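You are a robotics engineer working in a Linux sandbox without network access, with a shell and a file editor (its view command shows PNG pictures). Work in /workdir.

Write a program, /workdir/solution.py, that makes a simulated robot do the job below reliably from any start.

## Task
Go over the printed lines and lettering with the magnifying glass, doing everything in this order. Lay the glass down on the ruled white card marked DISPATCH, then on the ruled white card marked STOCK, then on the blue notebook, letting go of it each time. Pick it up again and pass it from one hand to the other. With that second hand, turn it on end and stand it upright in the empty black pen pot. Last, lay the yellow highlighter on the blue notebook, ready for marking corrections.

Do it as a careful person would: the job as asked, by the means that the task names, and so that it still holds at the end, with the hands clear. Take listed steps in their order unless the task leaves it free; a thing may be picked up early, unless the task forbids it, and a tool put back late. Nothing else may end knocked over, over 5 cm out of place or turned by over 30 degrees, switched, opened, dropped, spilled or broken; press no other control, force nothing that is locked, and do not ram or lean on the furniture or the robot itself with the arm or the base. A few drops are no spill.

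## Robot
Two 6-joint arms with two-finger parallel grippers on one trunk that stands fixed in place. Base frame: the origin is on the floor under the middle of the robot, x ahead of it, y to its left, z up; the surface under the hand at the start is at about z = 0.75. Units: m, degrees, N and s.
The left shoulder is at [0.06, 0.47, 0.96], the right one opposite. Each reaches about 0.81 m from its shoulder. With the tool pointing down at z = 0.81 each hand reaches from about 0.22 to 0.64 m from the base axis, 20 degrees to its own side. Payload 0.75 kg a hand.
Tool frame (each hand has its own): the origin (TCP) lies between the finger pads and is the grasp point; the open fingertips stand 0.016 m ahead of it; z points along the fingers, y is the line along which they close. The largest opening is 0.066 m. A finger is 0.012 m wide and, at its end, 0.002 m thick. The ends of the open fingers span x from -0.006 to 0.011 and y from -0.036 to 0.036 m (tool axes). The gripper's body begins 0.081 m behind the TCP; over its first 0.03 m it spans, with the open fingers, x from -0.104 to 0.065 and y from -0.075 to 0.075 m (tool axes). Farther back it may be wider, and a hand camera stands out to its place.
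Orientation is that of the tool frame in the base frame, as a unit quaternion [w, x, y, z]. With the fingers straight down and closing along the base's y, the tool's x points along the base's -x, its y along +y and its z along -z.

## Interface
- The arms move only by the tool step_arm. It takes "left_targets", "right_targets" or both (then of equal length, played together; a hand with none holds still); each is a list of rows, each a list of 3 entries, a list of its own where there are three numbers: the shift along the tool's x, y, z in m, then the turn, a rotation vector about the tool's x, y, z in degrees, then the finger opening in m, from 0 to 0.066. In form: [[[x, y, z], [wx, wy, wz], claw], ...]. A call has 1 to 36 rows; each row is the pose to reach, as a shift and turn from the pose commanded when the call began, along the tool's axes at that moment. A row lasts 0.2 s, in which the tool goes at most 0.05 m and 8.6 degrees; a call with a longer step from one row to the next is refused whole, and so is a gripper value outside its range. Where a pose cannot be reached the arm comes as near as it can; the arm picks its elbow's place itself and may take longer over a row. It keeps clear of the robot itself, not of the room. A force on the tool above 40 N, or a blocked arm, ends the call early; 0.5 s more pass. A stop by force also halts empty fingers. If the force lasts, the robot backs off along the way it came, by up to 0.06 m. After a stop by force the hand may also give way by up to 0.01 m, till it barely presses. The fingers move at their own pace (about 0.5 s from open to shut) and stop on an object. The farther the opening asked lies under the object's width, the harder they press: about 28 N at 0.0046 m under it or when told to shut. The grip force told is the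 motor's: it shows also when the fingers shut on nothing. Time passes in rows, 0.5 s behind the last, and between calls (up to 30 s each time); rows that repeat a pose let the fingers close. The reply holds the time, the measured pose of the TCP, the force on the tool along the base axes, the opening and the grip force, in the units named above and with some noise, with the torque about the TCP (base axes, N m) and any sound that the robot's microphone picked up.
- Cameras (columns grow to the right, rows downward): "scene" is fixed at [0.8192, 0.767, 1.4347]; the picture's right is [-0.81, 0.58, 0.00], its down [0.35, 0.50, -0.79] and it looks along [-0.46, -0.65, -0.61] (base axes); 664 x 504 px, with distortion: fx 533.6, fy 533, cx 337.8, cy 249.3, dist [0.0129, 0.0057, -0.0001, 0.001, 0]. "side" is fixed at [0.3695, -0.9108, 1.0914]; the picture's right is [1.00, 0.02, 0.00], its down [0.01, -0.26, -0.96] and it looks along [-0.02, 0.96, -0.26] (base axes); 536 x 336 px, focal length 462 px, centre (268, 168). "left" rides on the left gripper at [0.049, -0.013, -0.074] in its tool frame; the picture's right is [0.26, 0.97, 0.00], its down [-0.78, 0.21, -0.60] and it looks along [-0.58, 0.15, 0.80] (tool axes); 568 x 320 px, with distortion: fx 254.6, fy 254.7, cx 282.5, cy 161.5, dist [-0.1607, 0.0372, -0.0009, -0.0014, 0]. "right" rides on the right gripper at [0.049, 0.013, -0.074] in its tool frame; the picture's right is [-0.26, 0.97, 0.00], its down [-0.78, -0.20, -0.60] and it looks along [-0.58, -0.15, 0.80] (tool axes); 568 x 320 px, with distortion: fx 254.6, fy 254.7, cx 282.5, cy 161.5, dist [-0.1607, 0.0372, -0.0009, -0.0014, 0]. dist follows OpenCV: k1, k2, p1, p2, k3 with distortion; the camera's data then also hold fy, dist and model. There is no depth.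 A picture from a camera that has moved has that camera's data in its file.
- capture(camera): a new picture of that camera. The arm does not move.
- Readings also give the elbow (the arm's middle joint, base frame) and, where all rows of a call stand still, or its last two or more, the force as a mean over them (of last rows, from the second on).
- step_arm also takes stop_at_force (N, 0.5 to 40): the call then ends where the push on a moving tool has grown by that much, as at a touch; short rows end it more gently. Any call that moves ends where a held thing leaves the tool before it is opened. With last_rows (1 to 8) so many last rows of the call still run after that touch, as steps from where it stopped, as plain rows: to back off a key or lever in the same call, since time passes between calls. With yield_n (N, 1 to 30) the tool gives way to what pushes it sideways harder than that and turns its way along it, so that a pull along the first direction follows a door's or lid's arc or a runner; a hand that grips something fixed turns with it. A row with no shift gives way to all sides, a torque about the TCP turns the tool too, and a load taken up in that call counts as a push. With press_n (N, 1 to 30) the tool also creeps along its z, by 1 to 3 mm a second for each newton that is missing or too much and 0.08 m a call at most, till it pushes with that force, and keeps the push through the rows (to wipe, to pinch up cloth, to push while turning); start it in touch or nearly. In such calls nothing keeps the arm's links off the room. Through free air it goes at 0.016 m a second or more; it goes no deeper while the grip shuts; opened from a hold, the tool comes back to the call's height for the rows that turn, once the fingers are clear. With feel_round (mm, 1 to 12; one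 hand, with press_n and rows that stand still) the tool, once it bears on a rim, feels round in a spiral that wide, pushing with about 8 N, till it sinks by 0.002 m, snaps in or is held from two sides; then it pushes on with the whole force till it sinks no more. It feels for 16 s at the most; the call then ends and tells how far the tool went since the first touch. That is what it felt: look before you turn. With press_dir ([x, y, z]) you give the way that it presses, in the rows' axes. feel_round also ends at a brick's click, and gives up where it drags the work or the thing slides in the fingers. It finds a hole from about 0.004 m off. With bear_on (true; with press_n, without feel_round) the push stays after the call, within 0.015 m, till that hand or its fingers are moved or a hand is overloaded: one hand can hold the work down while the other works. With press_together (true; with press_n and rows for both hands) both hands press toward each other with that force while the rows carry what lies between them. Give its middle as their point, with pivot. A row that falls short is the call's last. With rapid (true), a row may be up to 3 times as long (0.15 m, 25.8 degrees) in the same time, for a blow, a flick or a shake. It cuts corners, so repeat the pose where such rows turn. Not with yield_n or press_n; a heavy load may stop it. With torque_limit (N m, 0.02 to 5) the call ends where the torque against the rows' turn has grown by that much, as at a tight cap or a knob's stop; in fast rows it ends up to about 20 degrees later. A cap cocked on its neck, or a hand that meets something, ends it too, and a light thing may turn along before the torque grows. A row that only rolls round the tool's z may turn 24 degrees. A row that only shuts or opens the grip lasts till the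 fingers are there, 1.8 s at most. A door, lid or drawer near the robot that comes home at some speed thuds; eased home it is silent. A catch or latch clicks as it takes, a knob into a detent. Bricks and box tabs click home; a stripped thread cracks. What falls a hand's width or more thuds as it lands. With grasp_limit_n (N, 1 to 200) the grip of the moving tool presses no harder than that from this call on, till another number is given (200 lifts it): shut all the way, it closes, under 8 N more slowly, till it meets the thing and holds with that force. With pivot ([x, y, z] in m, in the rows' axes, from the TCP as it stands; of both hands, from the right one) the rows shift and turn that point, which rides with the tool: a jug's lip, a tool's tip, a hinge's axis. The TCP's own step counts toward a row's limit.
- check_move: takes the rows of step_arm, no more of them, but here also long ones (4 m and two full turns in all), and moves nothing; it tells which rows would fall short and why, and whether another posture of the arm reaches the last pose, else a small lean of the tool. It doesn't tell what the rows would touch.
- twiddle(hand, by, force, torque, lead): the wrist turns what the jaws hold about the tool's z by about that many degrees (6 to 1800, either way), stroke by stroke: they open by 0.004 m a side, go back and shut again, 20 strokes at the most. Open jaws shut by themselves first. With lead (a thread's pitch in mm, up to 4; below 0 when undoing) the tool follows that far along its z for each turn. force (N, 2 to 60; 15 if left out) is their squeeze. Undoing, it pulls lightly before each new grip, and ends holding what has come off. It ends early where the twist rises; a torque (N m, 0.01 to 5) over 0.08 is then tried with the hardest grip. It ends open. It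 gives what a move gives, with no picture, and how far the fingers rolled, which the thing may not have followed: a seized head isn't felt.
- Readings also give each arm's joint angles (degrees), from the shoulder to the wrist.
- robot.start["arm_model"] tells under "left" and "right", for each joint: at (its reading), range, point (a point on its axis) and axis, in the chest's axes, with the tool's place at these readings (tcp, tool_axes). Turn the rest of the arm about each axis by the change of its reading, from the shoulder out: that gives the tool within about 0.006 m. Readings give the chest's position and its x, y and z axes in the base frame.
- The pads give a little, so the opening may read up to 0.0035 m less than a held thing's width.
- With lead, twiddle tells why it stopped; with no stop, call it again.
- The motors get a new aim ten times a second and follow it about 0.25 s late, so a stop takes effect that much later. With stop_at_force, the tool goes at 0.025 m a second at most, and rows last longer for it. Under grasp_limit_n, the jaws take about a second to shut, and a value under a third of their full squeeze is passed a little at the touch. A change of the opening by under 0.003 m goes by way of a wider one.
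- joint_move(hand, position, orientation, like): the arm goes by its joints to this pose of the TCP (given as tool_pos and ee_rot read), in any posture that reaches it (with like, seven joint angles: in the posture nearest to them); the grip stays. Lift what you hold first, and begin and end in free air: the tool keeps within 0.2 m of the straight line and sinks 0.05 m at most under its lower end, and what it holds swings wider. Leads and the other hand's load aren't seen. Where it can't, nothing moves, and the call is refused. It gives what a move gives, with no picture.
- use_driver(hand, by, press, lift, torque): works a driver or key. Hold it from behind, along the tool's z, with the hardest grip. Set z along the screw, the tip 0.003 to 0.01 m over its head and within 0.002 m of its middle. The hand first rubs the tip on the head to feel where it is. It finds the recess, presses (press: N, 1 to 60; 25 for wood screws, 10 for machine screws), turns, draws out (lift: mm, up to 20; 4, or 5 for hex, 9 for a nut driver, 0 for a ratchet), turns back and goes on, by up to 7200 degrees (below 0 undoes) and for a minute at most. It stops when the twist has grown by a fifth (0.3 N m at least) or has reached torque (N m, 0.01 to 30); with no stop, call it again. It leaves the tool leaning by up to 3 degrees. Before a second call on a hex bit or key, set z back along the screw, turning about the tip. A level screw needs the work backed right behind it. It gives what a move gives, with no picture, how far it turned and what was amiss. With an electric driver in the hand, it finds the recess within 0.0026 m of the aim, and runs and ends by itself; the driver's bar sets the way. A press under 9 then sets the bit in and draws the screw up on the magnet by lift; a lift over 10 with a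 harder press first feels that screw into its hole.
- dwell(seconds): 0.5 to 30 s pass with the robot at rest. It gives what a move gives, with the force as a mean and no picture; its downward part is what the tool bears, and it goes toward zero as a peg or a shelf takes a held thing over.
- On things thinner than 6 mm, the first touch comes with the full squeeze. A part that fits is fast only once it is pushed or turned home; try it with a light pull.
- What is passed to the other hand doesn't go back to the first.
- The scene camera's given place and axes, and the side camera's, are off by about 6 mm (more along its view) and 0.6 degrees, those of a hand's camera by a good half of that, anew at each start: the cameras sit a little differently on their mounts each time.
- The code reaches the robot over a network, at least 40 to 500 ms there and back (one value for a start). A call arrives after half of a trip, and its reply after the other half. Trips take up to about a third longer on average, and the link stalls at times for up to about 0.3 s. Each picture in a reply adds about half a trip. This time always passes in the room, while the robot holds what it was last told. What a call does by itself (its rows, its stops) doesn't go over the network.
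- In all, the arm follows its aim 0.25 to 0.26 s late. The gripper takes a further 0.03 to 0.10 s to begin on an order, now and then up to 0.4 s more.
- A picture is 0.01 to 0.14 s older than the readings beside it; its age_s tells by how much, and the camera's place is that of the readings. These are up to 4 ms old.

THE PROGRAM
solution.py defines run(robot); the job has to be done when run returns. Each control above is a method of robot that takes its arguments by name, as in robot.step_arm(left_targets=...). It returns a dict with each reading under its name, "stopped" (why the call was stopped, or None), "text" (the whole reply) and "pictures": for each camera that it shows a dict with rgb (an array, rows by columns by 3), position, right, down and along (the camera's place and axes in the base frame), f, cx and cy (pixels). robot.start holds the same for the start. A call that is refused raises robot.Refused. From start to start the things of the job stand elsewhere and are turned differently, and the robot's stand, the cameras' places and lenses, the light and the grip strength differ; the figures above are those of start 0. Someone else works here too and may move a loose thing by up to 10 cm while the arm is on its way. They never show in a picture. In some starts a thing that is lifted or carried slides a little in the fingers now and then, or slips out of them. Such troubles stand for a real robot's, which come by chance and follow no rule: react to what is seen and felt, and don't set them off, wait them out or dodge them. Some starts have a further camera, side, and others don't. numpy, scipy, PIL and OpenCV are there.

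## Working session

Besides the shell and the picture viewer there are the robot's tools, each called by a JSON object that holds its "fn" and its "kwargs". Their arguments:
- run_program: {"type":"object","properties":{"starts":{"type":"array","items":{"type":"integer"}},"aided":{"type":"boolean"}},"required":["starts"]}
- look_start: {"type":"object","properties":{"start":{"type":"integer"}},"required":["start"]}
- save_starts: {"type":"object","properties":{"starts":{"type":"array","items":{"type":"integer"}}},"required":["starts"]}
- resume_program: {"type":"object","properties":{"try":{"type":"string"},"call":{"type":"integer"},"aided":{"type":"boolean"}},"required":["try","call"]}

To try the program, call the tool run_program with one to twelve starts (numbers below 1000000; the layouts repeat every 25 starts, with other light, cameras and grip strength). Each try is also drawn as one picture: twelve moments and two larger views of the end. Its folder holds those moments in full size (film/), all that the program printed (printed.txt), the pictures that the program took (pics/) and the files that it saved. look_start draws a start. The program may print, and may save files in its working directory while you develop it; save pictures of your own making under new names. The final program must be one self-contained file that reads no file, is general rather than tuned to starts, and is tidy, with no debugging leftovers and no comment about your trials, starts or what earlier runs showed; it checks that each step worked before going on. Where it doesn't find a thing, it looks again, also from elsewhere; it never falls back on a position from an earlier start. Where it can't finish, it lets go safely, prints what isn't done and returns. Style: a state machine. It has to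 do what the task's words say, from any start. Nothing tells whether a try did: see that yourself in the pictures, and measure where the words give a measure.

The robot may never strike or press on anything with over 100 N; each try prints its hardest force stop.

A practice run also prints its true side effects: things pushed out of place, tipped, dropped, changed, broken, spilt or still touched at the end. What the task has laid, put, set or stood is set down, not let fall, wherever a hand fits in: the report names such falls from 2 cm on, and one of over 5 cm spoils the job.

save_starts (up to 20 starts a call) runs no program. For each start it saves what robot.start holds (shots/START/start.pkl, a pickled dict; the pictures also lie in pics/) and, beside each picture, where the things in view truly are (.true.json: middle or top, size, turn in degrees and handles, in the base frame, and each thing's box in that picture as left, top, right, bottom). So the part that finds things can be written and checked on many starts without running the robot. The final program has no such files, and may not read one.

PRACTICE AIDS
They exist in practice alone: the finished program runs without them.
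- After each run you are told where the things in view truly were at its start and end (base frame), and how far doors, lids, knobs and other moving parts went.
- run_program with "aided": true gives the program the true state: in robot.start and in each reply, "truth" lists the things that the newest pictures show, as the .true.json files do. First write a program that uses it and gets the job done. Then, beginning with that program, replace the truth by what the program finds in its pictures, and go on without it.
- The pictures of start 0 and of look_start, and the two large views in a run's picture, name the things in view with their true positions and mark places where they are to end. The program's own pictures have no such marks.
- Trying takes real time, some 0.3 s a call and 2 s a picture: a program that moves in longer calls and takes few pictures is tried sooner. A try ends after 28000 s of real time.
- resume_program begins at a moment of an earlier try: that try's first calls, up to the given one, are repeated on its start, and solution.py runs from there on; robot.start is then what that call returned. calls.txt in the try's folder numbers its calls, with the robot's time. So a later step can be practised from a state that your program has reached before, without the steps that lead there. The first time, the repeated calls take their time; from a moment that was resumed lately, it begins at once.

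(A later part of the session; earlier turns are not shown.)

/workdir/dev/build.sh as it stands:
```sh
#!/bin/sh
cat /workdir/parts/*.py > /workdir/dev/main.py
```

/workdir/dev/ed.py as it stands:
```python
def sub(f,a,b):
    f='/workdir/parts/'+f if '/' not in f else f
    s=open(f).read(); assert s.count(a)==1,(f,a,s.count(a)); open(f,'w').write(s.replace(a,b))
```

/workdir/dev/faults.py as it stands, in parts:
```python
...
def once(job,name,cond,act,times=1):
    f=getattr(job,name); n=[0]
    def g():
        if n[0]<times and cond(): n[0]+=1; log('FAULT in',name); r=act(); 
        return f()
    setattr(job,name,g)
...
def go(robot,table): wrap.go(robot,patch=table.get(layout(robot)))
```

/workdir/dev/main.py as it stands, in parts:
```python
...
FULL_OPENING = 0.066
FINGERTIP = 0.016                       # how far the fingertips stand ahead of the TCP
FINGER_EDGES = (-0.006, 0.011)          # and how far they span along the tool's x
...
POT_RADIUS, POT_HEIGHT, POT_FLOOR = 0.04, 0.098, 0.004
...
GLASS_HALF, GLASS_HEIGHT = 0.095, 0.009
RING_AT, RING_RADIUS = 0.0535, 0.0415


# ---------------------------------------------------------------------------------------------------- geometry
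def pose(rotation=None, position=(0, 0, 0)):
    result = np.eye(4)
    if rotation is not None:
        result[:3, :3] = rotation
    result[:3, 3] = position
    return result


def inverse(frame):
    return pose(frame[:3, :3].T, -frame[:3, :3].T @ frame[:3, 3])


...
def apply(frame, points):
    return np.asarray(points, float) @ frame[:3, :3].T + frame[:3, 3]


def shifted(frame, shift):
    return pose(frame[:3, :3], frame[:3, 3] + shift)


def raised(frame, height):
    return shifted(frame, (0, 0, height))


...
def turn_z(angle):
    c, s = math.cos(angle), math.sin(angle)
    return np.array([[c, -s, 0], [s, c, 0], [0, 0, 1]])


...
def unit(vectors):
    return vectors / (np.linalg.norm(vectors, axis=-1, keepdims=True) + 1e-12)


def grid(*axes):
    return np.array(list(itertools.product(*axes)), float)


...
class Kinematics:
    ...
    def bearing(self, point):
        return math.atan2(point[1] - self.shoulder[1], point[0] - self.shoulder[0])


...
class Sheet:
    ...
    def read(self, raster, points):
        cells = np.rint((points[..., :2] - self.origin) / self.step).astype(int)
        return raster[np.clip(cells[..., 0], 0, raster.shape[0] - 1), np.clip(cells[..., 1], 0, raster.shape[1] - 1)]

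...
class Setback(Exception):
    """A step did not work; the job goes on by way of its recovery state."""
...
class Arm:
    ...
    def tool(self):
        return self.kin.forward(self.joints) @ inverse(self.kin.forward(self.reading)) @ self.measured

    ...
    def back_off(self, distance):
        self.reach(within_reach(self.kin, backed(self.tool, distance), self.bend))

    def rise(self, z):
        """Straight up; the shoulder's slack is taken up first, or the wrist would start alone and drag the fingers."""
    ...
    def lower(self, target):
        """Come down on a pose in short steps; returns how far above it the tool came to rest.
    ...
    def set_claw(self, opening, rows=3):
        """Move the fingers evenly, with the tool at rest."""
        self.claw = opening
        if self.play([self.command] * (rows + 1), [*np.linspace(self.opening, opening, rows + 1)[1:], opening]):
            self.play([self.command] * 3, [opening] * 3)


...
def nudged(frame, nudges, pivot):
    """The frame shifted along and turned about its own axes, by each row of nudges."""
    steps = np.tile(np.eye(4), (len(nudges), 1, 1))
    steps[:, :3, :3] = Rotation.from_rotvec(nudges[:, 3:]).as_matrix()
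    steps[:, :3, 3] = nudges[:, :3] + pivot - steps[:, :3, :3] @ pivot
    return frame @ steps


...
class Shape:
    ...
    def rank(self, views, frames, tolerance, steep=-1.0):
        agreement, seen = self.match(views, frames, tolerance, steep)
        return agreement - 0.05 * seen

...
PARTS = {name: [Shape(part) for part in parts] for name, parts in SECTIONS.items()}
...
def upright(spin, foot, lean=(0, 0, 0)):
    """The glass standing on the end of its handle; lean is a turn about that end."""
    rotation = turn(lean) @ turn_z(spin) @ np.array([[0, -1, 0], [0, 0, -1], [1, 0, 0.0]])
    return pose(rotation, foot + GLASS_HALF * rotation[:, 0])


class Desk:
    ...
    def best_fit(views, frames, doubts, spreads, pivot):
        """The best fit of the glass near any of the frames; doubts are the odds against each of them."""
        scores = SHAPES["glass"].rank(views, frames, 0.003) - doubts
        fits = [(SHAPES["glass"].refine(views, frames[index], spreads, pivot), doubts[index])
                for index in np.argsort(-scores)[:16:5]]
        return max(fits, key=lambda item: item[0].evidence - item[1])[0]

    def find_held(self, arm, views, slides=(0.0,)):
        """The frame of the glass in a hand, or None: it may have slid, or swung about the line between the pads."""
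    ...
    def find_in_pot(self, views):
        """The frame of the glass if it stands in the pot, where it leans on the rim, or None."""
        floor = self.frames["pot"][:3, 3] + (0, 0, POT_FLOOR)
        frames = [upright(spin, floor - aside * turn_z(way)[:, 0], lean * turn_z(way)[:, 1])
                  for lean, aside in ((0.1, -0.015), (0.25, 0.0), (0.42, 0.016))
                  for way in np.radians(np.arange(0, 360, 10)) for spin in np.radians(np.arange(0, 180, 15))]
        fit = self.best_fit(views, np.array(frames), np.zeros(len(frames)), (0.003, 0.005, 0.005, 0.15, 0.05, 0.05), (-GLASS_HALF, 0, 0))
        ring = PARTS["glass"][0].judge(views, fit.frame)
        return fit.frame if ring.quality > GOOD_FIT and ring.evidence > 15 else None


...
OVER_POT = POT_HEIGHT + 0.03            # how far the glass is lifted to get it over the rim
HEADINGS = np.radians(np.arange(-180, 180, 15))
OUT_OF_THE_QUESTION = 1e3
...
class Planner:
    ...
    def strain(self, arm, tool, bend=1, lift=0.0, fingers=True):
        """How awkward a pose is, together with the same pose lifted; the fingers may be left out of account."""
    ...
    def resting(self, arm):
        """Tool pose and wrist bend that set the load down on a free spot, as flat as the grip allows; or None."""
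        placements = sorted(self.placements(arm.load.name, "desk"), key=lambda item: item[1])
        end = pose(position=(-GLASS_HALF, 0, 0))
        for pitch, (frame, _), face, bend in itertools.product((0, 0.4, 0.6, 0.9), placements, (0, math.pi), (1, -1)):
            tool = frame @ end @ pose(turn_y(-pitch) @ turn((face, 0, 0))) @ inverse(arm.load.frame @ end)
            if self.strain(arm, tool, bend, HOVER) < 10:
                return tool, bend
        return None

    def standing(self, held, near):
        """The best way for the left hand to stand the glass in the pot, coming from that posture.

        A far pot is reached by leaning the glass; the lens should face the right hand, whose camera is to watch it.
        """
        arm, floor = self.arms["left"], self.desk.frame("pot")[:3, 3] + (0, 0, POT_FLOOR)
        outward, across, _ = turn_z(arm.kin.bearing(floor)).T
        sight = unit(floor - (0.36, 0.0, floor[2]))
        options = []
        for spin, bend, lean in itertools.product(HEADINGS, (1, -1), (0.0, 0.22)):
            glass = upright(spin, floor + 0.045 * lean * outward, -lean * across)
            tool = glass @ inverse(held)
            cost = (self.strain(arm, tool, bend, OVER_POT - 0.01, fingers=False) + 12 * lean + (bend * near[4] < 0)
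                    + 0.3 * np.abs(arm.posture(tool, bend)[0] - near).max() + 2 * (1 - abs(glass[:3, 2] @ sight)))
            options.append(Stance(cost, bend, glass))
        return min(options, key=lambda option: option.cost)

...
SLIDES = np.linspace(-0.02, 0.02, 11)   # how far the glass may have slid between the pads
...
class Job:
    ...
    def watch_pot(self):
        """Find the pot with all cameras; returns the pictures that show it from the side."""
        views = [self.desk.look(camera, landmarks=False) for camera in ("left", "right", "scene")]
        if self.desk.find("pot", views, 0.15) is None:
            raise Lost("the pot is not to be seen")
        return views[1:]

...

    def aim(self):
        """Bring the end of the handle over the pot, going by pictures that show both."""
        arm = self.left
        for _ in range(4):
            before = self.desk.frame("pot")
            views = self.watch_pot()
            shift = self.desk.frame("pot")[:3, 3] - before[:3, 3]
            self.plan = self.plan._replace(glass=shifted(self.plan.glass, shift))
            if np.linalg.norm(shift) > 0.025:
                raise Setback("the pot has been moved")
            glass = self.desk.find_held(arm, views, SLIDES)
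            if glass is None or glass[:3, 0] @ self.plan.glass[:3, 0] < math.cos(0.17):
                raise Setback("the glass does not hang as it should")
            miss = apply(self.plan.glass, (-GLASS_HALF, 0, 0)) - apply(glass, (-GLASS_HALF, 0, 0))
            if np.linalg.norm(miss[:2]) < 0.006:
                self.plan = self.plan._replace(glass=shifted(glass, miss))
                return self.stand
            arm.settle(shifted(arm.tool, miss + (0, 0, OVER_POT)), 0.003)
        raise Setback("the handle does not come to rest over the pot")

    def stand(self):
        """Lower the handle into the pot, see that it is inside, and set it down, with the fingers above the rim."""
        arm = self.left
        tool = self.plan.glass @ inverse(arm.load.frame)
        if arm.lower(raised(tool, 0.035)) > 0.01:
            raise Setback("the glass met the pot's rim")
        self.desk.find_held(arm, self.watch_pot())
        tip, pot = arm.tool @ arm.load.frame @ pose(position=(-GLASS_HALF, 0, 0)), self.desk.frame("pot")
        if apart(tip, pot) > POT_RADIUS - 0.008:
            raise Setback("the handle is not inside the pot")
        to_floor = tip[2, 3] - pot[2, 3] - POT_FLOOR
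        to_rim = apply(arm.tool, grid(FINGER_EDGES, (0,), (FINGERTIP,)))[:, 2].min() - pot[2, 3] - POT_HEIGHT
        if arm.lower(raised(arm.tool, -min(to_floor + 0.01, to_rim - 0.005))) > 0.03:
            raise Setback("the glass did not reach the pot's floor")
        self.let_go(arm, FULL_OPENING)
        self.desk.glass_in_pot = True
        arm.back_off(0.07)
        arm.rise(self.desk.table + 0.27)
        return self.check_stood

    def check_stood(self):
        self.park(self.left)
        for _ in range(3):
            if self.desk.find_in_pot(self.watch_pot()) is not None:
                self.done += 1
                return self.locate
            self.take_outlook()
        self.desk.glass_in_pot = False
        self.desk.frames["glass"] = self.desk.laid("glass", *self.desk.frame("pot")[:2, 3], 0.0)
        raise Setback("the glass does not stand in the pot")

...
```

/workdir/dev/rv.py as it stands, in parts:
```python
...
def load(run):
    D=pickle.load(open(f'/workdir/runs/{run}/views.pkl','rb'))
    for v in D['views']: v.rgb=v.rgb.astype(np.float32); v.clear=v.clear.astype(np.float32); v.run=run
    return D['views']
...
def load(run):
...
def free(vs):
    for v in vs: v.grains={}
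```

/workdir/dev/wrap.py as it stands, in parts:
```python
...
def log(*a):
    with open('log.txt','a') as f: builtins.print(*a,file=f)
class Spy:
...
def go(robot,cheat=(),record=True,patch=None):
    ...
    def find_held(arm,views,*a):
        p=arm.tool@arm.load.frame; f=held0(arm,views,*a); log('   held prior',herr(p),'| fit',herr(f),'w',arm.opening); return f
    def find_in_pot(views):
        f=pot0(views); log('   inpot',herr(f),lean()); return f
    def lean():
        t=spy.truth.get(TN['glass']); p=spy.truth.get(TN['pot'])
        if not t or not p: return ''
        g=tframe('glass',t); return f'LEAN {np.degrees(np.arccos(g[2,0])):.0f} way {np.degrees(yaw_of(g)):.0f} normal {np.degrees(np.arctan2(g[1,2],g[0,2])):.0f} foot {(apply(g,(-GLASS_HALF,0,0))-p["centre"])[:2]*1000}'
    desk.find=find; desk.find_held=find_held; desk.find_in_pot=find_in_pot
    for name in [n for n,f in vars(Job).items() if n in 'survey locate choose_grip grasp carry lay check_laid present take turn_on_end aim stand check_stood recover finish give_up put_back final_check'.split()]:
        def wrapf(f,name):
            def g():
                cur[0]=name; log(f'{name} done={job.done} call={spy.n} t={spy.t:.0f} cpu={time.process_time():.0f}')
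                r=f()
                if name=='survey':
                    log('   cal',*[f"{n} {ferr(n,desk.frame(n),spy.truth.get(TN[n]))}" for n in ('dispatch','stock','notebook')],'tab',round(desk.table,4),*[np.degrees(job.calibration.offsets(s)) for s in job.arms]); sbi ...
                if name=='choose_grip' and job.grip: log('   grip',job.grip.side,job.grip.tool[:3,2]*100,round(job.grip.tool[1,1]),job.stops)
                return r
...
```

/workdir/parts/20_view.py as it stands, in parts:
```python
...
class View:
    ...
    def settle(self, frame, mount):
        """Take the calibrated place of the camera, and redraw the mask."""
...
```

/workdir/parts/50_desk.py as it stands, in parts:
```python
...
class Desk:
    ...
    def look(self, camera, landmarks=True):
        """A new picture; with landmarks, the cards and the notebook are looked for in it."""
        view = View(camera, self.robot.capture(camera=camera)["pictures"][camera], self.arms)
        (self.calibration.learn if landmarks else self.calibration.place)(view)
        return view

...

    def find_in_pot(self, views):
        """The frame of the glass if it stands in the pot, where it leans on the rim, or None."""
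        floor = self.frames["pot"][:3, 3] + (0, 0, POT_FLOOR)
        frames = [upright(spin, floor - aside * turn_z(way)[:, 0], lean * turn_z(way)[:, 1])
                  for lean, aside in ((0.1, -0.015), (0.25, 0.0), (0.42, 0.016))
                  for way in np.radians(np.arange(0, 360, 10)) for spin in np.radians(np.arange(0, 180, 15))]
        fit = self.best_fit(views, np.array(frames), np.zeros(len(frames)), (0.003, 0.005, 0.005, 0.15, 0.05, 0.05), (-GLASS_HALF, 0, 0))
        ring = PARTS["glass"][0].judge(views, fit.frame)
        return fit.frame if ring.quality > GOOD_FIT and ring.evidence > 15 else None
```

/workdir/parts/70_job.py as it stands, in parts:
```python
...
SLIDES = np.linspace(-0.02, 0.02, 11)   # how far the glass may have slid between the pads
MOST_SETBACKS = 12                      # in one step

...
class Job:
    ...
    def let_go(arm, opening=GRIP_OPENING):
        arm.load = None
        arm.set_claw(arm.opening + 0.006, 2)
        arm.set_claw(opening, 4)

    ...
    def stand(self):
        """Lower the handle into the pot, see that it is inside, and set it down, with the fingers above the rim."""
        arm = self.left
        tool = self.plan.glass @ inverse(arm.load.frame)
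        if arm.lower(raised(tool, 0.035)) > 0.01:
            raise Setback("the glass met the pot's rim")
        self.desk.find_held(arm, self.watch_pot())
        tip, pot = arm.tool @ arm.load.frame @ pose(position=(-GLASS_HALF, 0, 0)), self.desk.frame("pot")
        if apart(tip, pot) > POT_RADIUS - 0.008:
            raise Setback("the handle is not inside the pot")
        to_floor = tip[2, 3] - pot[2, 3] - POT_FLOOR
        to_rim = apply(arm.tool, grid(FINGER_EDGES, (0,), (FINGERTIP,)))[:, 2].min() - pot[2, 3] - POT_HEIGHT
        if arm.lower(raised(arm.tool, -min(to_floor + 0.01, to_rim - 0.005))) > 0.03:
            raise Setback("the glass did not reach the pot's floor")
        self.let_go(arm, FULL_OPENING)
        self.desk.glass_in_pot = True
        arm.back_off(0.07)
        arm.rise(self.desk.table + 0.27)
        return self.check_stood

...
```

View /workdir/view/a.png

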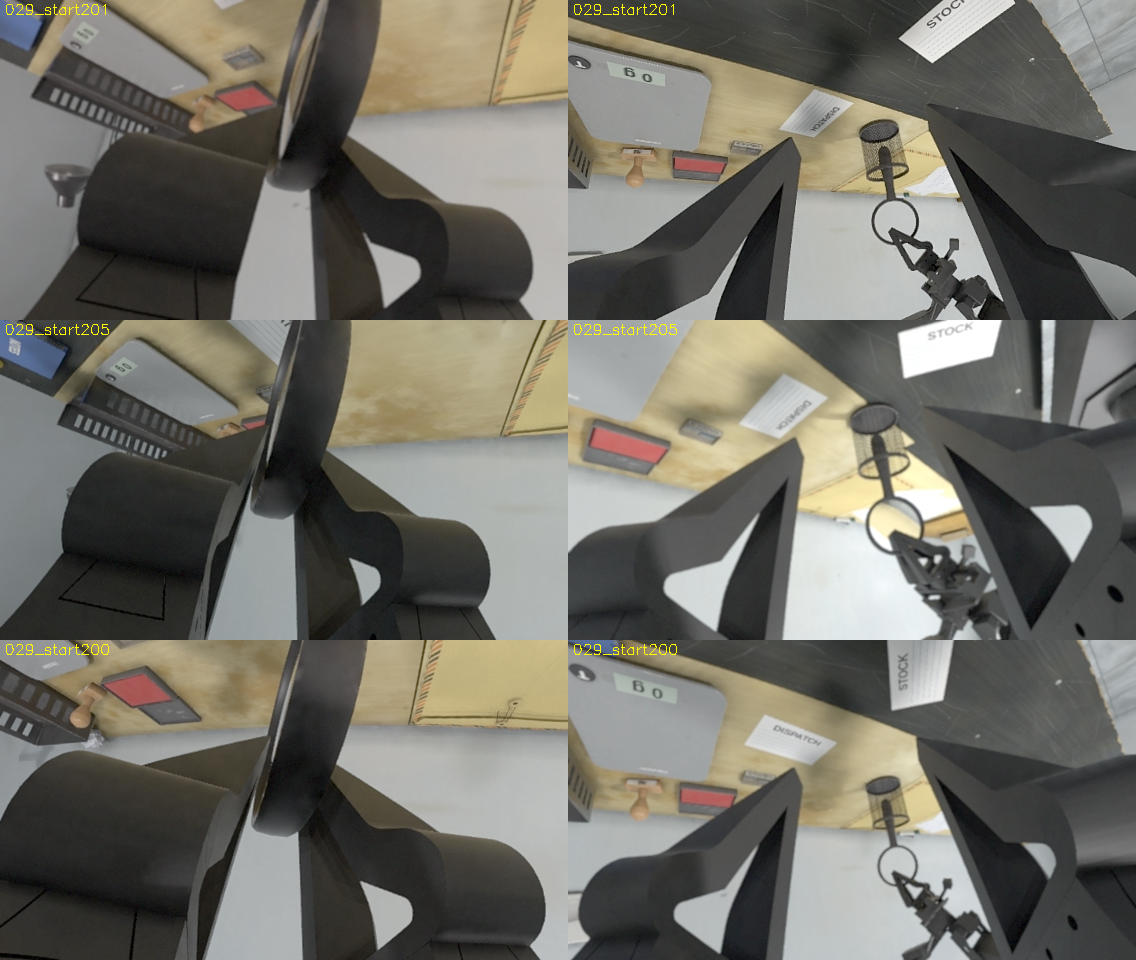

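```bash
cd /workdir/dev; cat > /tmp/e.py <<'EOF'
from ed import sub
sub('70_job.py','''        self.let_go(arm, FULL_OPENING)
        self.desk.glass_in_pot = True
        arm.back_off(0.07)
''','''        return self.release

    def release(self):
        """Ease the fingers off; while the glass tips against one of them, edge it back until it stands free."""
        arm = self.left
        held, width = arm.load.frame, arm.opening
        arm.load, self.desk.glass_in_pot = None, True
        for _ in range(5):
            arm.set_claw(width + 2 * PLAY, 6)
            sway = self.desk.sway(arm, held)
            if abs(sway) < PLAY - 0.003:
                break
            arm.settle(arm.tool @ pose(position=(0, -math.copysign(0.004, sway), 0)), 0.001)
            arm.set_claw(width + 0.002, 6)
        arm.set_claw(FULL_OPENING, 4)
        arm.back_off(0.07)
''')
sub('70_job.py','''MOST_SETBACKS =''','''PLAY = 0.008                            # between the glass and either finger, while it is to find its balance
MOST_SETBACKS =''')
sub('50_desk.py','''    def find_in_pot(self, views):
        """The frame of the glass if it stands in the pot, where it leans on the rim, or None."""
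''','''    def sway(self, arm, held):
        """How far along the closing line the standing glass has tipped from where the hand held it."""
        view, tip = self.look(arm.side, landmarks=False), np.array((-GLASS_HALF, 0, 0))
        grip, ring = inverse(held)[:3, 3], PARTS["glass"][0]
        frames = nudged(arm.tool @ held, grid((0,), (-0.003, 0, 0.003), (0,), (0,), np.linspace(-0.08, 0.08, 41), (0,)), tip)
        frame = frames[ring.rank([view], frames, 0.0008).argmax()]
        return apply(inverse(arm.tool) @ frame, grip)[1]

    def find_in_pot(self, views):
        """The frame of the glass if it stands in the pot, free or leaning on the rim, or None."""
''')
sub('50_desk.py','''for lean, aside in ((0.1, -0.015), (0.25, 0.0), (0.42, 0.016))''','''for lean, aside in ((0.0, 0.0), (0.1, -0.015), (0.25, 0.0), (0.42, 0.016), (0.52, 0.03))''')
sub('/workdir/dev/wrap.py','aim stand check_stood','aim stand release check_stood')
sub('/workdir/dev/wrap.py','''    desk.find=find;''','''    sway0=desk.sway
    def sway(arm,held):
        s=sway0(arm,held); log('   sway',round(s*1000,1),'w',arm.opening,'tool',arm.tool[:3,3]*1000,lean()); return s
    desk.sway=sway
    desk.find=find;''')
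EOF
python3 - < /tmp/e.py; sh build.sh; cat >> faults.py <<'EOF'
def basin(job,spy):
    def act():
        arm=job.left; held,width=arm.load.frame,arm.opening; job.desk.sway(arm,held); keep=arm.load; arm.load=None; t0=arm.tool
        arm.set_claw(width+0.016,6); job.desk.sway(arm,held)
        for d in (-2,-4,-6,-8,-10,-8,-6,-4,-2,0,2,4,6,8,10,7,4,1):
            arm.settle(t0@pose(position=(0,d/1000,0)),0.001); arm.set_claw(width+0.002,6); arm.set_claw(width+0.016,6)
            s=job.desk.sway(arm,held); y=(inverse(t0)@arm.tool)[:3,3]*1000; log('   BASIN',d,y,'abs',round(y[1]+s*1000,1),'rel',round(s*1000,1))
        arm.load=keep; arm.set_claw(0,6)
    once(job,'release',lambda:True,act)
EOF
cat > ../solution.py <<'EOF'
import sys; sys.path.insert(0,'/workdir/dev')
import faults as F
def run(robot): F.wrap.go(robot,patch=F.basin)
EOF
```

```text
(no output)
```

{"fn": "run_program", "kwargs": {"starts": [201,205], "aided": true}}

```text
start 201: the program ran to its end; ended at 721 s after 355 calls; force stops 0; side effects: none; picture: runs/030_start201/film.png
truly, at the start (base frame, m): magnifying glass middle [0.379, 0.069, 0.759], turned 157.0 degrees; dispatch card middle [0.611, 0.241, 0.75], turned -4.0 degrees; index card middle [0.353, 0.302, 0.75], turned 174.0 degrees; notebook middle [0.422, -0.148, 0.756], turned 90.0 degrees; pen pot middle [0.604, 0.383, 0.799], turned -23.0 degrees; highlighter middle [0.323, -0.314, 0.758], turned 61.0 degrees; letter scale tare button middle [0.579, -0.07, 0.769], slid to -0.0 (shut 0.0, open 0.002); letter scale middle [0.665, -0.015, 0.759], turned -90.0 degrees
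truly, at the end (base frame, m): magnifying glass middle [0.618, 0.365, 0.842], turned -49.0 degrees; dispatch card middle [0.611, 0.241, 0.75], turned -5.0 degrees; index card middle [0.353, 0.302, 0.75], turned 174.0 degrees; notebook middle [0.42, -0.149, 0.756], turned 90.0 degrees; pen pot middle [0.604, 0.383, 0.799], turned -23.0 degrees; highlighter middle [0.418, -0.146, 0.771], turned 165.0 degrees
truly, parts that move: letter scale tare button slides from 0 (shut) to 2 (open) mm: -0 at the start, -0 to -0 on the way, -0 at the end
Setback: the left hand closed to 0.000 m, which is not the glass
The job is done.

start 205: the program ran to its end; ended at 629 s after 357 calls; force stops 0; side effects: none; picture: runs/030_start205/film.png
truly, at the start (base frame, m): magnifying glass middle [0.312, 0.074, 0.759], turned -132.0 degrees; dispatch card middle [0.54, 0.229, 0.75], turned 5.0 degrees; index card middle [0.296, 0.298, 0.75], turned 158.0 degrees; notebook middle [0.305, -0.161, 0.756], turned -88.0 degrees; pen pot middle [0.452, 0.353, 0.799], turned -113.0 degrees; highlighter middle [0.289, -0.33, 0.758], turned 38.0 degrees; letter scale tare button middle [0.479, -0.07, 0.769], slid to -0.0 (shut 0.0, open 0.002); letter scale middle [0.565, -0.015, 0.759], turned -90.0 degrees; strip of staples middle [0.647, 0.173, 0.753], turned -90.0 degrees; strip of staples middle [0.652, 0.146, 0.753], turned -90.0 degrees; open staple box middle [0.655, 0.16, 0.755], turned -90.0 degrees; strip of staples middle [0.661, 0.173, 0.753], turned -90.0 degrees; letter tray middle [0.635, -0.25, 0.782], turned -90.0 degrees
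truly, at the end (base frame, m): magnifying glass middle [0.437, 0.372, 0.841], turned 141.0 degrees; dispatch card middle [0.538, 0.23, 0.75], turned 5.0 degrees; index card middle [0.301, 0.298, 0.75], turned 159.0 degrees; notebook middle [0.305, -0.161, 0.756], turned -88.0 degrees; pen pot middle [0.452, 0.353, 0.799], turned -113.0 degrees; highlighter middle [0.299, -0.167, 0.771], turned 15.0 degrees
truly, parts that move: letter scale tare button slides from 0 (shut) to 2 (open) mm: -0 at the start, -0 to -0 on the way, -0 at the end
The job is done.
```

```bash
cd /workdir; for d in runs/030_start*; do echo == $d; sed -n '/FAULT/,/^locate/p' $d/log.txt | grep -v "look\|claw" | cut -c1-150 | sed 's/tool \[.*\] LEAN/LEAN/' ; done
```

```text
== runs/030_start201
FAULT in release
   sway 1.4 w 0.0127 LEAN 2 way -90 normal 90 foot [ 1. -0.]
   sway 2.8 w 0.0287 LEAN 24 way -41 normal 139 foot [-15.5   7.6]
   sway 3.5 w 0.0282 LEAN 26 way -43 normal 137 foot [-15.9   8.9]
   BASIN -2 [ 0.  -2.4  1.1] abs 1.1 rel 3.5
   sway 3.4 w 0.0283 LEAN 25 way -41 normal 139 foot [-16.1   7.1]
   BASIN -4 [ 0.7 -4.4 -1.3] abs -1.0 rel 3.4
   sway 5.5 w 0.0285 LEAN 24 way -45 normal 135 foot [-14.6   7.6]
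   BASIN -6 [-0.7 -7.7  0.1] abs -2.2 rel 5.5
   sway 3.4 w 0.0289 LEAN 24 way -45 normal 135 foot [-14.6   7.6]
   BASIN -8 [-0.5 -7.4 -1.1] abs -4.0 rel 3.4
   sway 5.4 w 0.0285 LEAN 24 way -45 normal 135 foot [-14.6   7.6]
   BASIN -10 [  0.3 -11.8  -0.2] abs -6.4 rel 5.4
   sway 3.3 w 0.0287 LEAN 25 way -41 normal 139 foot [-17.1   6.1]
   BASIN -8 [-3.2 -5.9 -2.3] abs -2.6 rel 3.3
   sway 2.7 w 0.0289 LEAN 24 way -39 normal 141 foot [-17.3   4.2]
   BASIN -6 [ 0.5 -4.1  1.5] abs -1.4 rel 2.7
   sway 2.0 w 0.029 LEAN 25 way -41 normal 139 foot [-17.1   6.1]
   BASIN -4 [-1.7 -2.1  0.3] abs -0.1 rel 2.0
   sway 2.0 w 0.0292 LEAN 25 way -45 normal 135 foot [-15.1   8.1]
   BASIN -2 [ 1.1 -2.4 -0.9] abs -0.4 rel 2.0
   sway -2.8 w 0.0284 LEAN 23 way -43 normal 137 foot [-13.7   7.7]
   BASIN 0 [-2.3  2.1  0.2] abs -0.7 rel -2.8
   sway -2.8 w 0.0286 LEAN 24 way -45 normal 135 foot [-13.6   9.6]
   BASIN 2 [-1.9  3.2  0.1] abs 0.4 rel -2.8
   sway -2.7 w 0.0286 LEAN 24 way -45 normal 135 foot [-13.6   9.6]
   BASIN 4 [5.6 3.1 2.4] abs 0.4 rel -2.7
   sway -4.7 w 0.0284 LEAN 24 way -45 normal 135 foot [-12.6  10.6]
   BASIN 6 [-2.   6.6 -0.8] abs 1.9 rel -4.7
   sway -1.4 w 0.0289 LEAN 24 way -45 normal 135 foot [-12.6  10.6]
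   BASIN 8 [4.1 7.1 2.4] abs 5.8 rel -1.4
   sway -2.8 w 0.0285 LEAN 24 way -41 normal 139 foot [-13.5   9.6]
   BASIN 10 [-2.5 12.  -0.6] abs 9.2 rel -2.8
   sway -4.7 w 0.0285 LEAN 24 way -49 normal 131 foot [-9.6 13.5]
   BASIN 7 [1.1 6.1 1.7] abs 1.4 rel -4.7
   sway -2.7 w 0.0289 LEAN 24 way -51 normal 129 foot [-8.7 12.7]
   BASIN 4 [ 0.1  2.3 -1.2] abs -0.3 rel -2.7
   sway -1.3 w 0.0289 LEAN 24 way -49 normal 131 foot [-10.6  12.5]
   BASIN 1 [-0.7  0.4 -0.8] abs -0.9 rel -1.3
release done=3 call=311 t=626 cpu=98
   sway -2.7 w 0.0283 LEAN 24 way -49 normal 131 foot [-11.6  11.5]
check_stood done=3 call=317 t=638 cpu=99
   find pot [604.6 383.4 748.5] err [ 0.6  0.4 -1.5  0. ] 
   inpot tip [-3.4 -2.8 -4.6] ring [ 0.4  1.7 -4.3] tilt 91 LEAN 24 way -49 normal 131 foot [-11.6  11.5]
locate done=4 call=323 t=646 cpu=103
== runs/030_start205
FAULT in release
   sway -1.4 w 0.0122 LEAN 1 way 180 normal 0 foot [6. 2.]
   sway -13.9 w 0.0282 LEAN 24 way 139 normal -41 foot [15.5 -6.6]
   sway 7.7 w 0.028 LEAN 25 way 139 normal -41 foot [16.1 -7.1]
   BASIN -2 [ 1.5 -4.8  1.8] abs 2.9 rel 7.7
   sway 12.5 w 0.0281 LEAN 25 way 139 normal -41 foot [16.1 -7.1]
   BASIN -4 [-0.5 -2.8 -0.7] abs 9.7 rel 12.5
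   sway 13.9 w 0.0281 LEAN 25 way 139 normal -41 foot [16.1 -7.1]
   BASIN -6 [ 0.7 -8.4 -0. ] abs 5.6 rel 13.9
   sway 12.5 w 0.0283 LEAN 25 way 139 normal -41 foot [16.1 -7.1]
   BASIN -8 [ 1.  -7.3 -0.2] abs 5.2 rel 12.5
   sway 13.9 w 0.0279 LEAN 26 way 141 normal -39 foot [16.9 -6.9]
   BASIN -10 [-0.8 -9.8 -0.4] abs 4.1 rel 13.9
   sway 11.1 w 0.028 LEAN 26 way 141 normal -39 foot [16.9 -6.9]
   BASIN -8 [-2.1 -7.5 -1.9] abs 3.6 rel 11.1
   sway 13.9 w 0.0281 LEAN 26 way 141 normal -39 foot [16.9 -6.9]
   BASIN -6 [-1.4 -4.7 -0.3] abs 9.2 rel 13.9
   sway 13.2 w 0.0278 LEAN 26 way 141 normal -39 foot [16.9 -6.9]
   BASIN -4 [ 3.7 -4.7  0.9] abs 8.6 rel 13.2
   sway -13.9 w 0.0277 LEAN 26 way 141 normal -39 foot [16.9 -6.9]
   BASIN -2 [-1.1 -1.4  0.4] abs -15.3 rel -13.9
   sway -5.6 w 0.0279 LEAN 26 way 141 normal -39 foot [16.9 -6.9]
   BASIN 0 [-0.2  0.9 -0.1] abs -4.7 rel -5.6
   sway -13.9 w 0.028 LEAN 26 way 141 normal -39 foot [16.9 -6.9]
   BASIN 2 [-1.3  3.6 -0.1] abs -10.3 rel -13.9
   sway -13.9 w 0.0277 LEAN 26 way 141 normal -39 foot [16.9 -6.9]
   BASIN 4 [-0.1  3.4  0.3] abs -10.5 rel -13.9
   sway -13.9 w 0.028 LEAN 26 way 141 normal -39 foot [16.9 -6.9]
   BASIN 6 [-0.5  7.   0.9] abs -6.9 rel -13.9
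   sway -12.5 w 0.0282 LEAN 26 way 141 normal -39 foot [16.9 -6.9]
   BASIN 8 [0.8 9.3 0. ] abs -3.2 rel -12.5
   sway -13.9 w 0.0282 LEAN 26 way 141 normal -39 foot [16.9 -6.9]
   BASIN 10 [-1.8 10.8 -0.6] abs -3.1 rel -13.9
   sway -13.9 w 0.0284 LEAN 26 way 141 normal -39 foot [16.9 -6.9]
   BASIN 7 [1.6 6.3 2. ] abs -7.6 rel -13.9
   sway -13.9 w 0.0287 LEAN 26 way 141 normal -39 foot [16.9 -6.9]
   BASIN 4 [ 0.2  2.5 -0.8] abs -11.4 rel -13.9
   sway -3.5 w 0.0285 LEAN 26 way 141 normal -39 foot [16.9 -6.9]
   BASIN 1 [ 0.3 -0.5  0.6] abs -4.0 rel -3.5
release done=3 call=289 t=519 cpu=93
   sway -5.6 w 0.016 LEAN 26 way 141 normal -39 foot [16.9 -6.9]
   sway -13.9 w 0.0166 LEAN 26 way 141 normal -39 foot [16.9 -6.9]
   sway -9.8 w 0.0168 LEAN 26 way 141 normal -39 foot [16.9 -6.9]
   sway -13.2 w 0.0157 LEAN 26 way 141 normal -39 foot [16.9 -6.9]
   sway -7.0 w 0.0163 LEAN 26 way 141 normal -39 foot [16.9 -6.9]
check_stood done=3 call=321 t=567 cpu=93
   find pot [453.4 352.8 749. ] err [ 1.4 -0.2 -1.   0. ] 
   inpot tip [-1.4  0.5 -3.3] ring [ 4.5  5.  -2.6] tilt 92 LEAN 26 way 141 normal -39 foot [16.9 -6.9]
locate done=4 call=327 t=574 cpu=97
```

```bash
cd /workdir/dev; cat > /tmp/e.py <<'EOF'
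from ed import sub
import re
f='/workdir/parts/70_job.py'; s=open(f).read()
a=s.index('    def aim(self):'); b=s.index('    def check_stood(self):')
s=s[:a]+'''    def aim(self):
        """Bring the end of the handle over the pot, and the glass to its lean, going by pictures that show both."""
        arm = self.left
        for _ in range(4):
            before = self.desk.frame("pot")
            views = self.watch_pot()
            shift = self.desk.frame("pot")[:3, 3] - before[:3, 3]
            self.plan = self.plan._replace(glass=shifted(self.plan.glass, shift))
            if np.linalg.norm(shift) > 0.025:
                raise Setback("the pot has been moved")
            glass = self.desk.find_held(arm, views, SLIDES)
            if glass is None or glass[:3, 0] @ self.plan.glass[:3, 0] < math.cos(0.17):
                raise Setback("the glass does not hang as it should")
            miss = apply(self.plan.glass, TIP) - apply(glass, TIP)
            swing = glass[:3, 1] @ self.plan.glass[:3, 0]
            if np.linalg.norm(miss[:2]) < 0.006 and abs(swing) < 0.035:
                self.plan = self.plan._replace(glass=shifted(glass, miss))
                return self.stand
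            righted = nudged(shifted(glass, miss), np.array([(0, 0, 0, 0, 0, swing)]), TIP)[0]
            arm.settle(raised(righted, OVER_POT) @ inverse(arm.load.frame), 0.003)
        raise Setback("the handle does not come to rest over the pot")

    def stand(self):
        """Lower the handle into the pot and see that it is inside; then set it down with its neck close to the rim.

        Let go in the middle of the pot, the glass would topple much farther.  The fingers stay above the rim.
        """
        arm = self.left
        if arm.lower(raised(self.plan.glass, 0.035) @ inverse(arm.load.frame)) > 0.01:
            raise Setback("the glass met the pot's rim")
        self.desk.find_held(arm, self.watch_pot())
        glass, pot = arm.tool @ arm.load.frame, self.desk.frame("pot")[:3, 3]
        tip = apply(glass, TIP) - pot
        if np.linalg.norm(tip[:2]) > POT_RADIUS - 0.008:
            raise Setback("the handle is not inside the pot")
        aside = (pot + NECK_ASIDE * unit(self.plan.glass[:3, 0] * (1, 1, 0)) - glass[:3, 3]) * (1, 1, 0)
        fingers = apply(arm.tool, grid(FINGER_EDGES, (0,), (FINGERTIP,))) - pot
        drop = min(tip[2] - POT_FLOOR + 0.01, fingers[:, 2].min() - POT_HEIGHT - 0.005)
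        if arm.lower(shifted(arm.tool, aside - (0, 0, drop))) > 0.03:
            raise Setback("the glass did not reach the pot's floor")
        self.let_go(arm, FULL_OPENING)
        self.desk.glass_in_pot = True
        arm.back_off(0.07)
        arm.rise(self.desk.table + 0.27)
        return self.check_stood

'''+s[b:]
open(f,'w').write(s)
sub('70_job.py','''PLAY = 0.008                            # between the glass and either finger, while it is to find its balance
''','''NECK_ASIDE = 0.024                      # from the pot's axis to the neck of the glass, when it is let go
''')
f='/workdir/parts/50_desk.py'; s=open(f).read()
a=s.index('    def sway('); b=s.index('    def find_in_pot')
open(f,'w').write(s[:a]+s[b:])
sub('50_desk.py','''        frames = [upright(spin, floor - aside * turn_z(way)[:, 0], lean * turn_z(way)[:, 1])
                  for lean, aside in ((0.0, 0.0), (0.1, -0.015), (0.25, 0.0), (0.42, 0.016), (0.52, 0.03))
                  for way in np.radians(np.arange(0, 360, 10)) for spin in np.radians(np.arange(0, 180, 15))]
        fit = self.best_fit(views, np.array(frames), np.zeros(len(frames)), (0.003, 0.005, 0.005, 0.15, 0.05, 0.05), (-GLASS_HALF, 0, 0))
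''','''        frames = np.array([upright(spin, floor + aside * turn_z(way)[:, 0], lean * turn_z(way)[:, 1])
                           for lean, aside in ((0.0, 0.0), (0.15, 0.014), (0.28, 0.0), (0.42, -0.016), (0.52, -0.03))
                           for way in np.radians(np.arange(0, 360, 10)) for spin in np.radians(np.arange(0, 180, 15))])
        fit = self.best_fit(views, frames, np.zeros(len(frames)), (0.003, 0.005, 0.005, 0.15, 0.05, 0.05), TIP)
''')
sub('10_base.py','''RING_AT, RING_RADIUS = 0.0535, 0.0415
''','''RING_AT, RING_RADIUS = 0.0535, 0.0415
TIP = np.array((-GLASS_HALF, 0, 0))     # the end of the handle
''')
sub('60_plan.py','''        end = pose(position=(-GLASS_HALF, 0, 0))
''','''        end = pose(position=TIP)
''')
sub('60_plan.py','''        A far pot is reached by leaning the glass; the lens should face the right hand, whose camera is to watch it.
''','''        It is to lean a little in the lens's plane, the way it tips by itself; a far pot is reached by leaning it toward
        the arm instead.  The lens should face the right hand, whose camera is to watch it.
''')
sub('60_plan.py','''        for spin, bend, lean in itertools.product(HEADINGS, (1, -1), (0.0, 0.22)):
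            glass = upright(spin, floor + 0.045 * lean * outward, -lean * across)
            tool = glass @ inverse(held)
            cost = (self.strain(arm, tool, bend, OVER_POT - 0.01, fingers=False) + 12 * lean + (bend * near[4] < 0)
''','''        for spin, bend, side in itertools.product(HEADINGS, (1, -1), (1, -1, 0)):
            glass = upright(spin, floor, side * LEAN * turn_z(spin)[:, 1] if side else -2 * LEAN * across)
            tool = glass @ inverse(held)
            cost = (self.strain(arm, tool, bend, OVER_POT - 0.01, fingers=False) + 4 * (not side) + (bend * near[4] < 0)
''')
sub('60_plan.py','''        outward, across, _ = turn_z(arm.kin.bearing(floor)).T
''','''        across = turn_z(arm.kin.bearing(floor))[:, 1]
''')
sub('60_plan.py','''HEADINGS = ''','''LEAN = 0.11                             # of the glass as it is set down in the pot
HEADINGS = ''')
f='/workdir/dev/wrap.py'; s=open(f).read()
a=s.index('    sway0='); b=s.index('    desk.find=find;')
open(f,'w').write(s[:a]+s[b:])
EOF
python3 - < /tmp/e.py; sh build.sh; cp stub.py ../solution.py; python3 -c "
from main import *
print(upright(0.3,np.zeros(3))[:3,2], turn_z(0.3)[:,1])"
```

```text
[ 0.29552021 -0.95533649  0.        ] [-0.29552021  0.95533649  0.        ]
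```

{"fn": "run_program", "kwargs": {"starts": [212,213,214,218], "aided": true}}

```text
start 212: the program ran to its end; ended at 378 s after 213 calls; force stops 0; side effects: none; picture: runs/031_start212/film.png
truly, at the start (base frame, m): magnifying glass middle [0.307, 0.215, 0.759], turned 44.0 degrees; dispatch card middle [0.594, 0.247, 0.75], turned 100.0 degrees; index card middle [0.376, 0.399, 0.75], turned 154.0 degrees; notebook middle [0.322, -0.064, 0.756], turned -26.0 degrees; pen pot middle [0.668, 0.368, 0.799], turned 177.0 degrees; highlighter middle [0.404, -0.242, 0.758], turned -9.0 degrees; letter scale tare button middle [0.529, -0.02, 0.769], slid to -0.0 (shut 0.0, open 0.002); letter scale middle [0.615, 0.035, 0.759], turned -90.0 degrees
truly, at the end (base frame, m): magnifying glass middle [0.654, 0.386, 0.841], turned 134.0 degrees; dispatch card middle [0.592, 0.251, 0.75], turned 100.0 degrees; index card middle [0.376, 0.399, 0.75], turned 154.0 degrees; notebook middle [0.321, -0.064, 0.756], turned -26.0 degrees; pen pot middle [0.668, 0.368, 0.799], turned 177.0 degrees; highlighter middle [0.322, -0.073, 0.771], turned -105.0 degrees
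truly, parts that move: letter scale tare button slides from 0 (shut) to 2 (open) mm: -0 at the start, -0 to -0 on the way, -0 at the end; socket switch turns from -7 (shut) to 7 (open) degrees: -7 at the start, -7 to -7 on the way, -7 at the end
The job is done.

start 213: the program ran to its end; ended at 437 s after 231 calls; force stops 0; side effects: none; picture: runs/031_start213/film.png
truly, at the start (base frame, m): magnifying glass middle [0.312, 0.075, 0.759], turned -24.0 degrees; dispatch card middle [0.542, 0.136, 0.75], turned -169.0 degrees; index card middle [0.323, 0.199, 0.75], turned 106.0 degrees; notebook middle [0.332, -0.204, 0.756], turned -98.0 degrees; pen pot middle [0.454, 0.283, 0.799], turned -66.0 degrees; highlighter middle [0.411, -0.346, 0.758], turned -156.0 degrees; letter scale tare button middle [0.529, -0.12, 0.769], slid to -0.0 (shut 0.0, open 0.002); strip of staples middle [0.697, 0.123, 0.753], turned -90.0 degrees; open staple box middle [0.705, 0.11, 0.755], turned -90.0 degrees; strip of staples middle [0.702, 0.096, 0.753], turned -90.0 degrees; strip of staples middle [0.711, 0.123, 0.753], turned -90.0 degrees; letter scale middle [0.615, -0.065, 0.759], turned -90.0 degrees
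truly, at the end (base frame, m): magnifying glass middle [0.44, 0.302, 0.842], turned 129.0 degrees; dispatch card middle [0.542, 0.137, 0.75], turned -168.0 degrees; index card middle [0.323, 0.199, 0.75], turned 106.0 degrees; notebook middle [0.332, -0.204, 0.756], turned -98.0 degrees; pen pot middle [0.453, 0.283, 0.799], turned -66.0 degrees; highlighter middle [0.327, -0.208, 0.771], turned 180.0 degrees
truly, parts that move: letter scale tare button slides from 0 (shut) to 2 (open) mm: -0 at the start, -0 to -0 on the way, -0 at the end; socket switch turns from -7 (shut) to 7 (open) degrees: -7 at the start, -7 to -7 on the way, -7 at the end; second socket switch turns from -7 (shut) to 7 (open) degrees: 7 at the start, 7 to 7 on the way, 7 at the end
The job is done.

start 214: the program ran to its end; ended at 446 s after 209 calls; force stops 0; side effects: none; picture: runs/031_start214/film.png
truly, at the start (base frame, m): magnifying glass middle [0.311, 0.113, 0.759], turned 62.0 degrees; dispatch card middle [0.467, 0.175, 0.75], turned -32.0 degrees; index card middle [0.319, 0.321, 0.75], turned -179.0 degrees; notebook middle [0.34, -0.12, 0.756], turned -90.0 degrees; pen pot middle [0.481, 0.404, 0.799], turned -73.0 degrees; highlighter middle [0.287, -0.258, 0.758], turned -15.0 degrees; letter scale tare button middle [0.479, -0.07, 0.769], slid to -0.0 (shut 0.0, open 0.002); letter scale middle [0.565, -0.015, 0.759], turned -90.0 degrees; strip of staples middle [0.647, 0.173, 0.753], turned -90.0 degrees; strip of staples middle [0.652, 0.146, 0.753], turned -90.0 degrees; open staple box middle [0.655, 0.16, 0.755], turned -90.0 degrees; strip of staples middle [0.661, 0.173, 0.753], turned -90.0 degrees
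truly, at the end (base frame, m): magnifying glass middle [0.465, 0.42, 0.842], turned 133.0 degrees; dispatch card middle [0.467, 0.175, 0.75], turned -32.0 degrees; index card middle [0.318, 0.321, 0.75], turned -179.0 degrees; notebook middle [0.341, -0.121, 0.756], turned -90.0 degrees; pen pot middle [0.481, 0.404, 0.799], turned -73.0 degrees; highlighter middle [0.335, -0.123, 0.771], turned 0.0 degrees
truly, parts that move: letter scale tare button slides from 0 (shut) to 2 (open) mm: -0 at the start, -0 to -0 on the way, -0 at the end; second socket switch turns from -7 (shut) to 7 (open) degrees: 7 at the start, 7 to 7 on the way, 7 at the end; socket switch turns from -7 (shut) to 7 (open) degrees: -7 at the start, -7 to -7 on the way, -7 at the end
The job is done.

start 218: the program ran to its end; ended at 447 s after 236 calls; force stops 0; side effects: none; picture: runs/031_start218/film.png
truly, at the start (base frame, m): magnifying glass middle [0.431, 0.172, 0.759], turned -131.0 degrees; dispatch card middle [0.653, 0.155, 0.75], turned 22.0 degrees; index card middle [0.458, 0.282, 0.75], turned -172.0 degrees; notebook middle [0.44, -0.12, 0.756], turned -90.0 degrees; pen pot middle [0.738, 0.313, 0.799], turned 50.0 degrees; highlighter middle [0.327, -0.261, 0.758], turned 2.0 degrees; letter scale tare button middle [0.579, -0.07, 0.769], slid to -0.0 (shut 0.0, open 0.002)
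truly, at the end (base frame, m): magnifying glass middle [0.721, 0.328, 0.842], turned 133.0 degrees; dispatch card middle [0.653, 0.155, 0.75], turned 22.0 degrees; index card middle [0.458, 0.282, 0.75], turned -172.0 degrees; notebook middle [0.44, -0.121, 0.756], turned -90.0 degrees; pen pot middle [0.738, 0.313, 0.799], turned 50.0 degrees; highlighter middle [0.432, -0.125, 0.771], turned 0.0 degrees
truly, parts that move: letter scale tare button slides from 0 (shut) to 2 (open) mm: -0 at the start, -0 to -0 on the way, -0 at the end
Setback: the glass slipped out of the right hand
The job is done.
```

```bash
cd /workdir; cat > dev/pot.sh <<'EOF'
#!/bin/sh
for d in /workdir/runs/$1_start*; do echo "== $(basename $d) aims $(sed -n '/^aim/,/^stand/p' $d/log.txt | grep -c held)"; sed -n '/^stand/,/^locate/p' $d/log.txt | grep -E "held|lower|inpot|moved pen" | tail -${2:-3} | cut -c1-200 | sed 's/held prior.*| fit//'; done
EOF
sh dev/pot.sh 031
```

```text
== 031_start212 aims 1
    tip [ 0.9 -1.5 -0.9] ring [ 2.4  2.3 -1.1] tilt 90 w 0.0122
   lower left 23.1/4 9.2/6 8.5/7 8.0/9 8.0/14 8.1/7 err [0.4 0.  8.1] 0.5 q [  -3   33   80 -130  -45  106]
   inpot tip [ 0.4 -1.8 -1. ] ring [ 2.7  0.6 -1. ] tilt 91 LEAN 25 way 135 normal -45 foot [ 14.1 -10.1]
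== 031_start213 aims 2
    tip [-3.5  9.9 -5.7] ring [ 2.3 14.2 -5.7] tilt 91 w 0.0122
   lower left 25.4/5 10.2/6 4.7/6 4.1/12 4.2/2 err [ 2.4 -0.1  4.2] 0.9 q [  18    5  115 -157  -46  122]
   inpot tip [-3.5 -0.9 -3.3] ring [ 0.8 -0.6 -2.2] tilt 92 LEAN 24 way 131 normal -49 foot [ 12.6 -10.5]
== 031_start214 aims 1
    tip [-1.1 -0.   1.9] ring [3.  2.8 2.1] tilt 91 w 0.012
   lower left 26.4/6 11.6/6 9.3/12 9.2/3 err [1.9 0.6 9.2] 1.3 q [  -5    5  116 -148  -42  114]
   inpot tip [-1.4 -0.7  1.4] ring [1.7 0.3 2. ] tilt 88 LEAN 24 way 135 normal -45 foot [ 11.6 -11.6]
== 031_start218 aims 1
    tip [ 1.2 -4.1  0.5] ring [ 2.6 -0.5  0.4] tilt 91 w 0.0121
   lower left 16.7/-1 13.9/3 9.2/3 9.1/5 9.0/7 9.1/7 9.1/10 9.0/11 9.0/6 err [ 0.7 -0.6  9. ] 0.3 q [   1   46   64 -111  -38   92]
   inpot tip [-0.8 -7.  -0.9] ring [ 5.7  0.4 -1.5] tilt 89 LEAN 24 way 135 normal -45 foot [ 10.6 -12.6]
```

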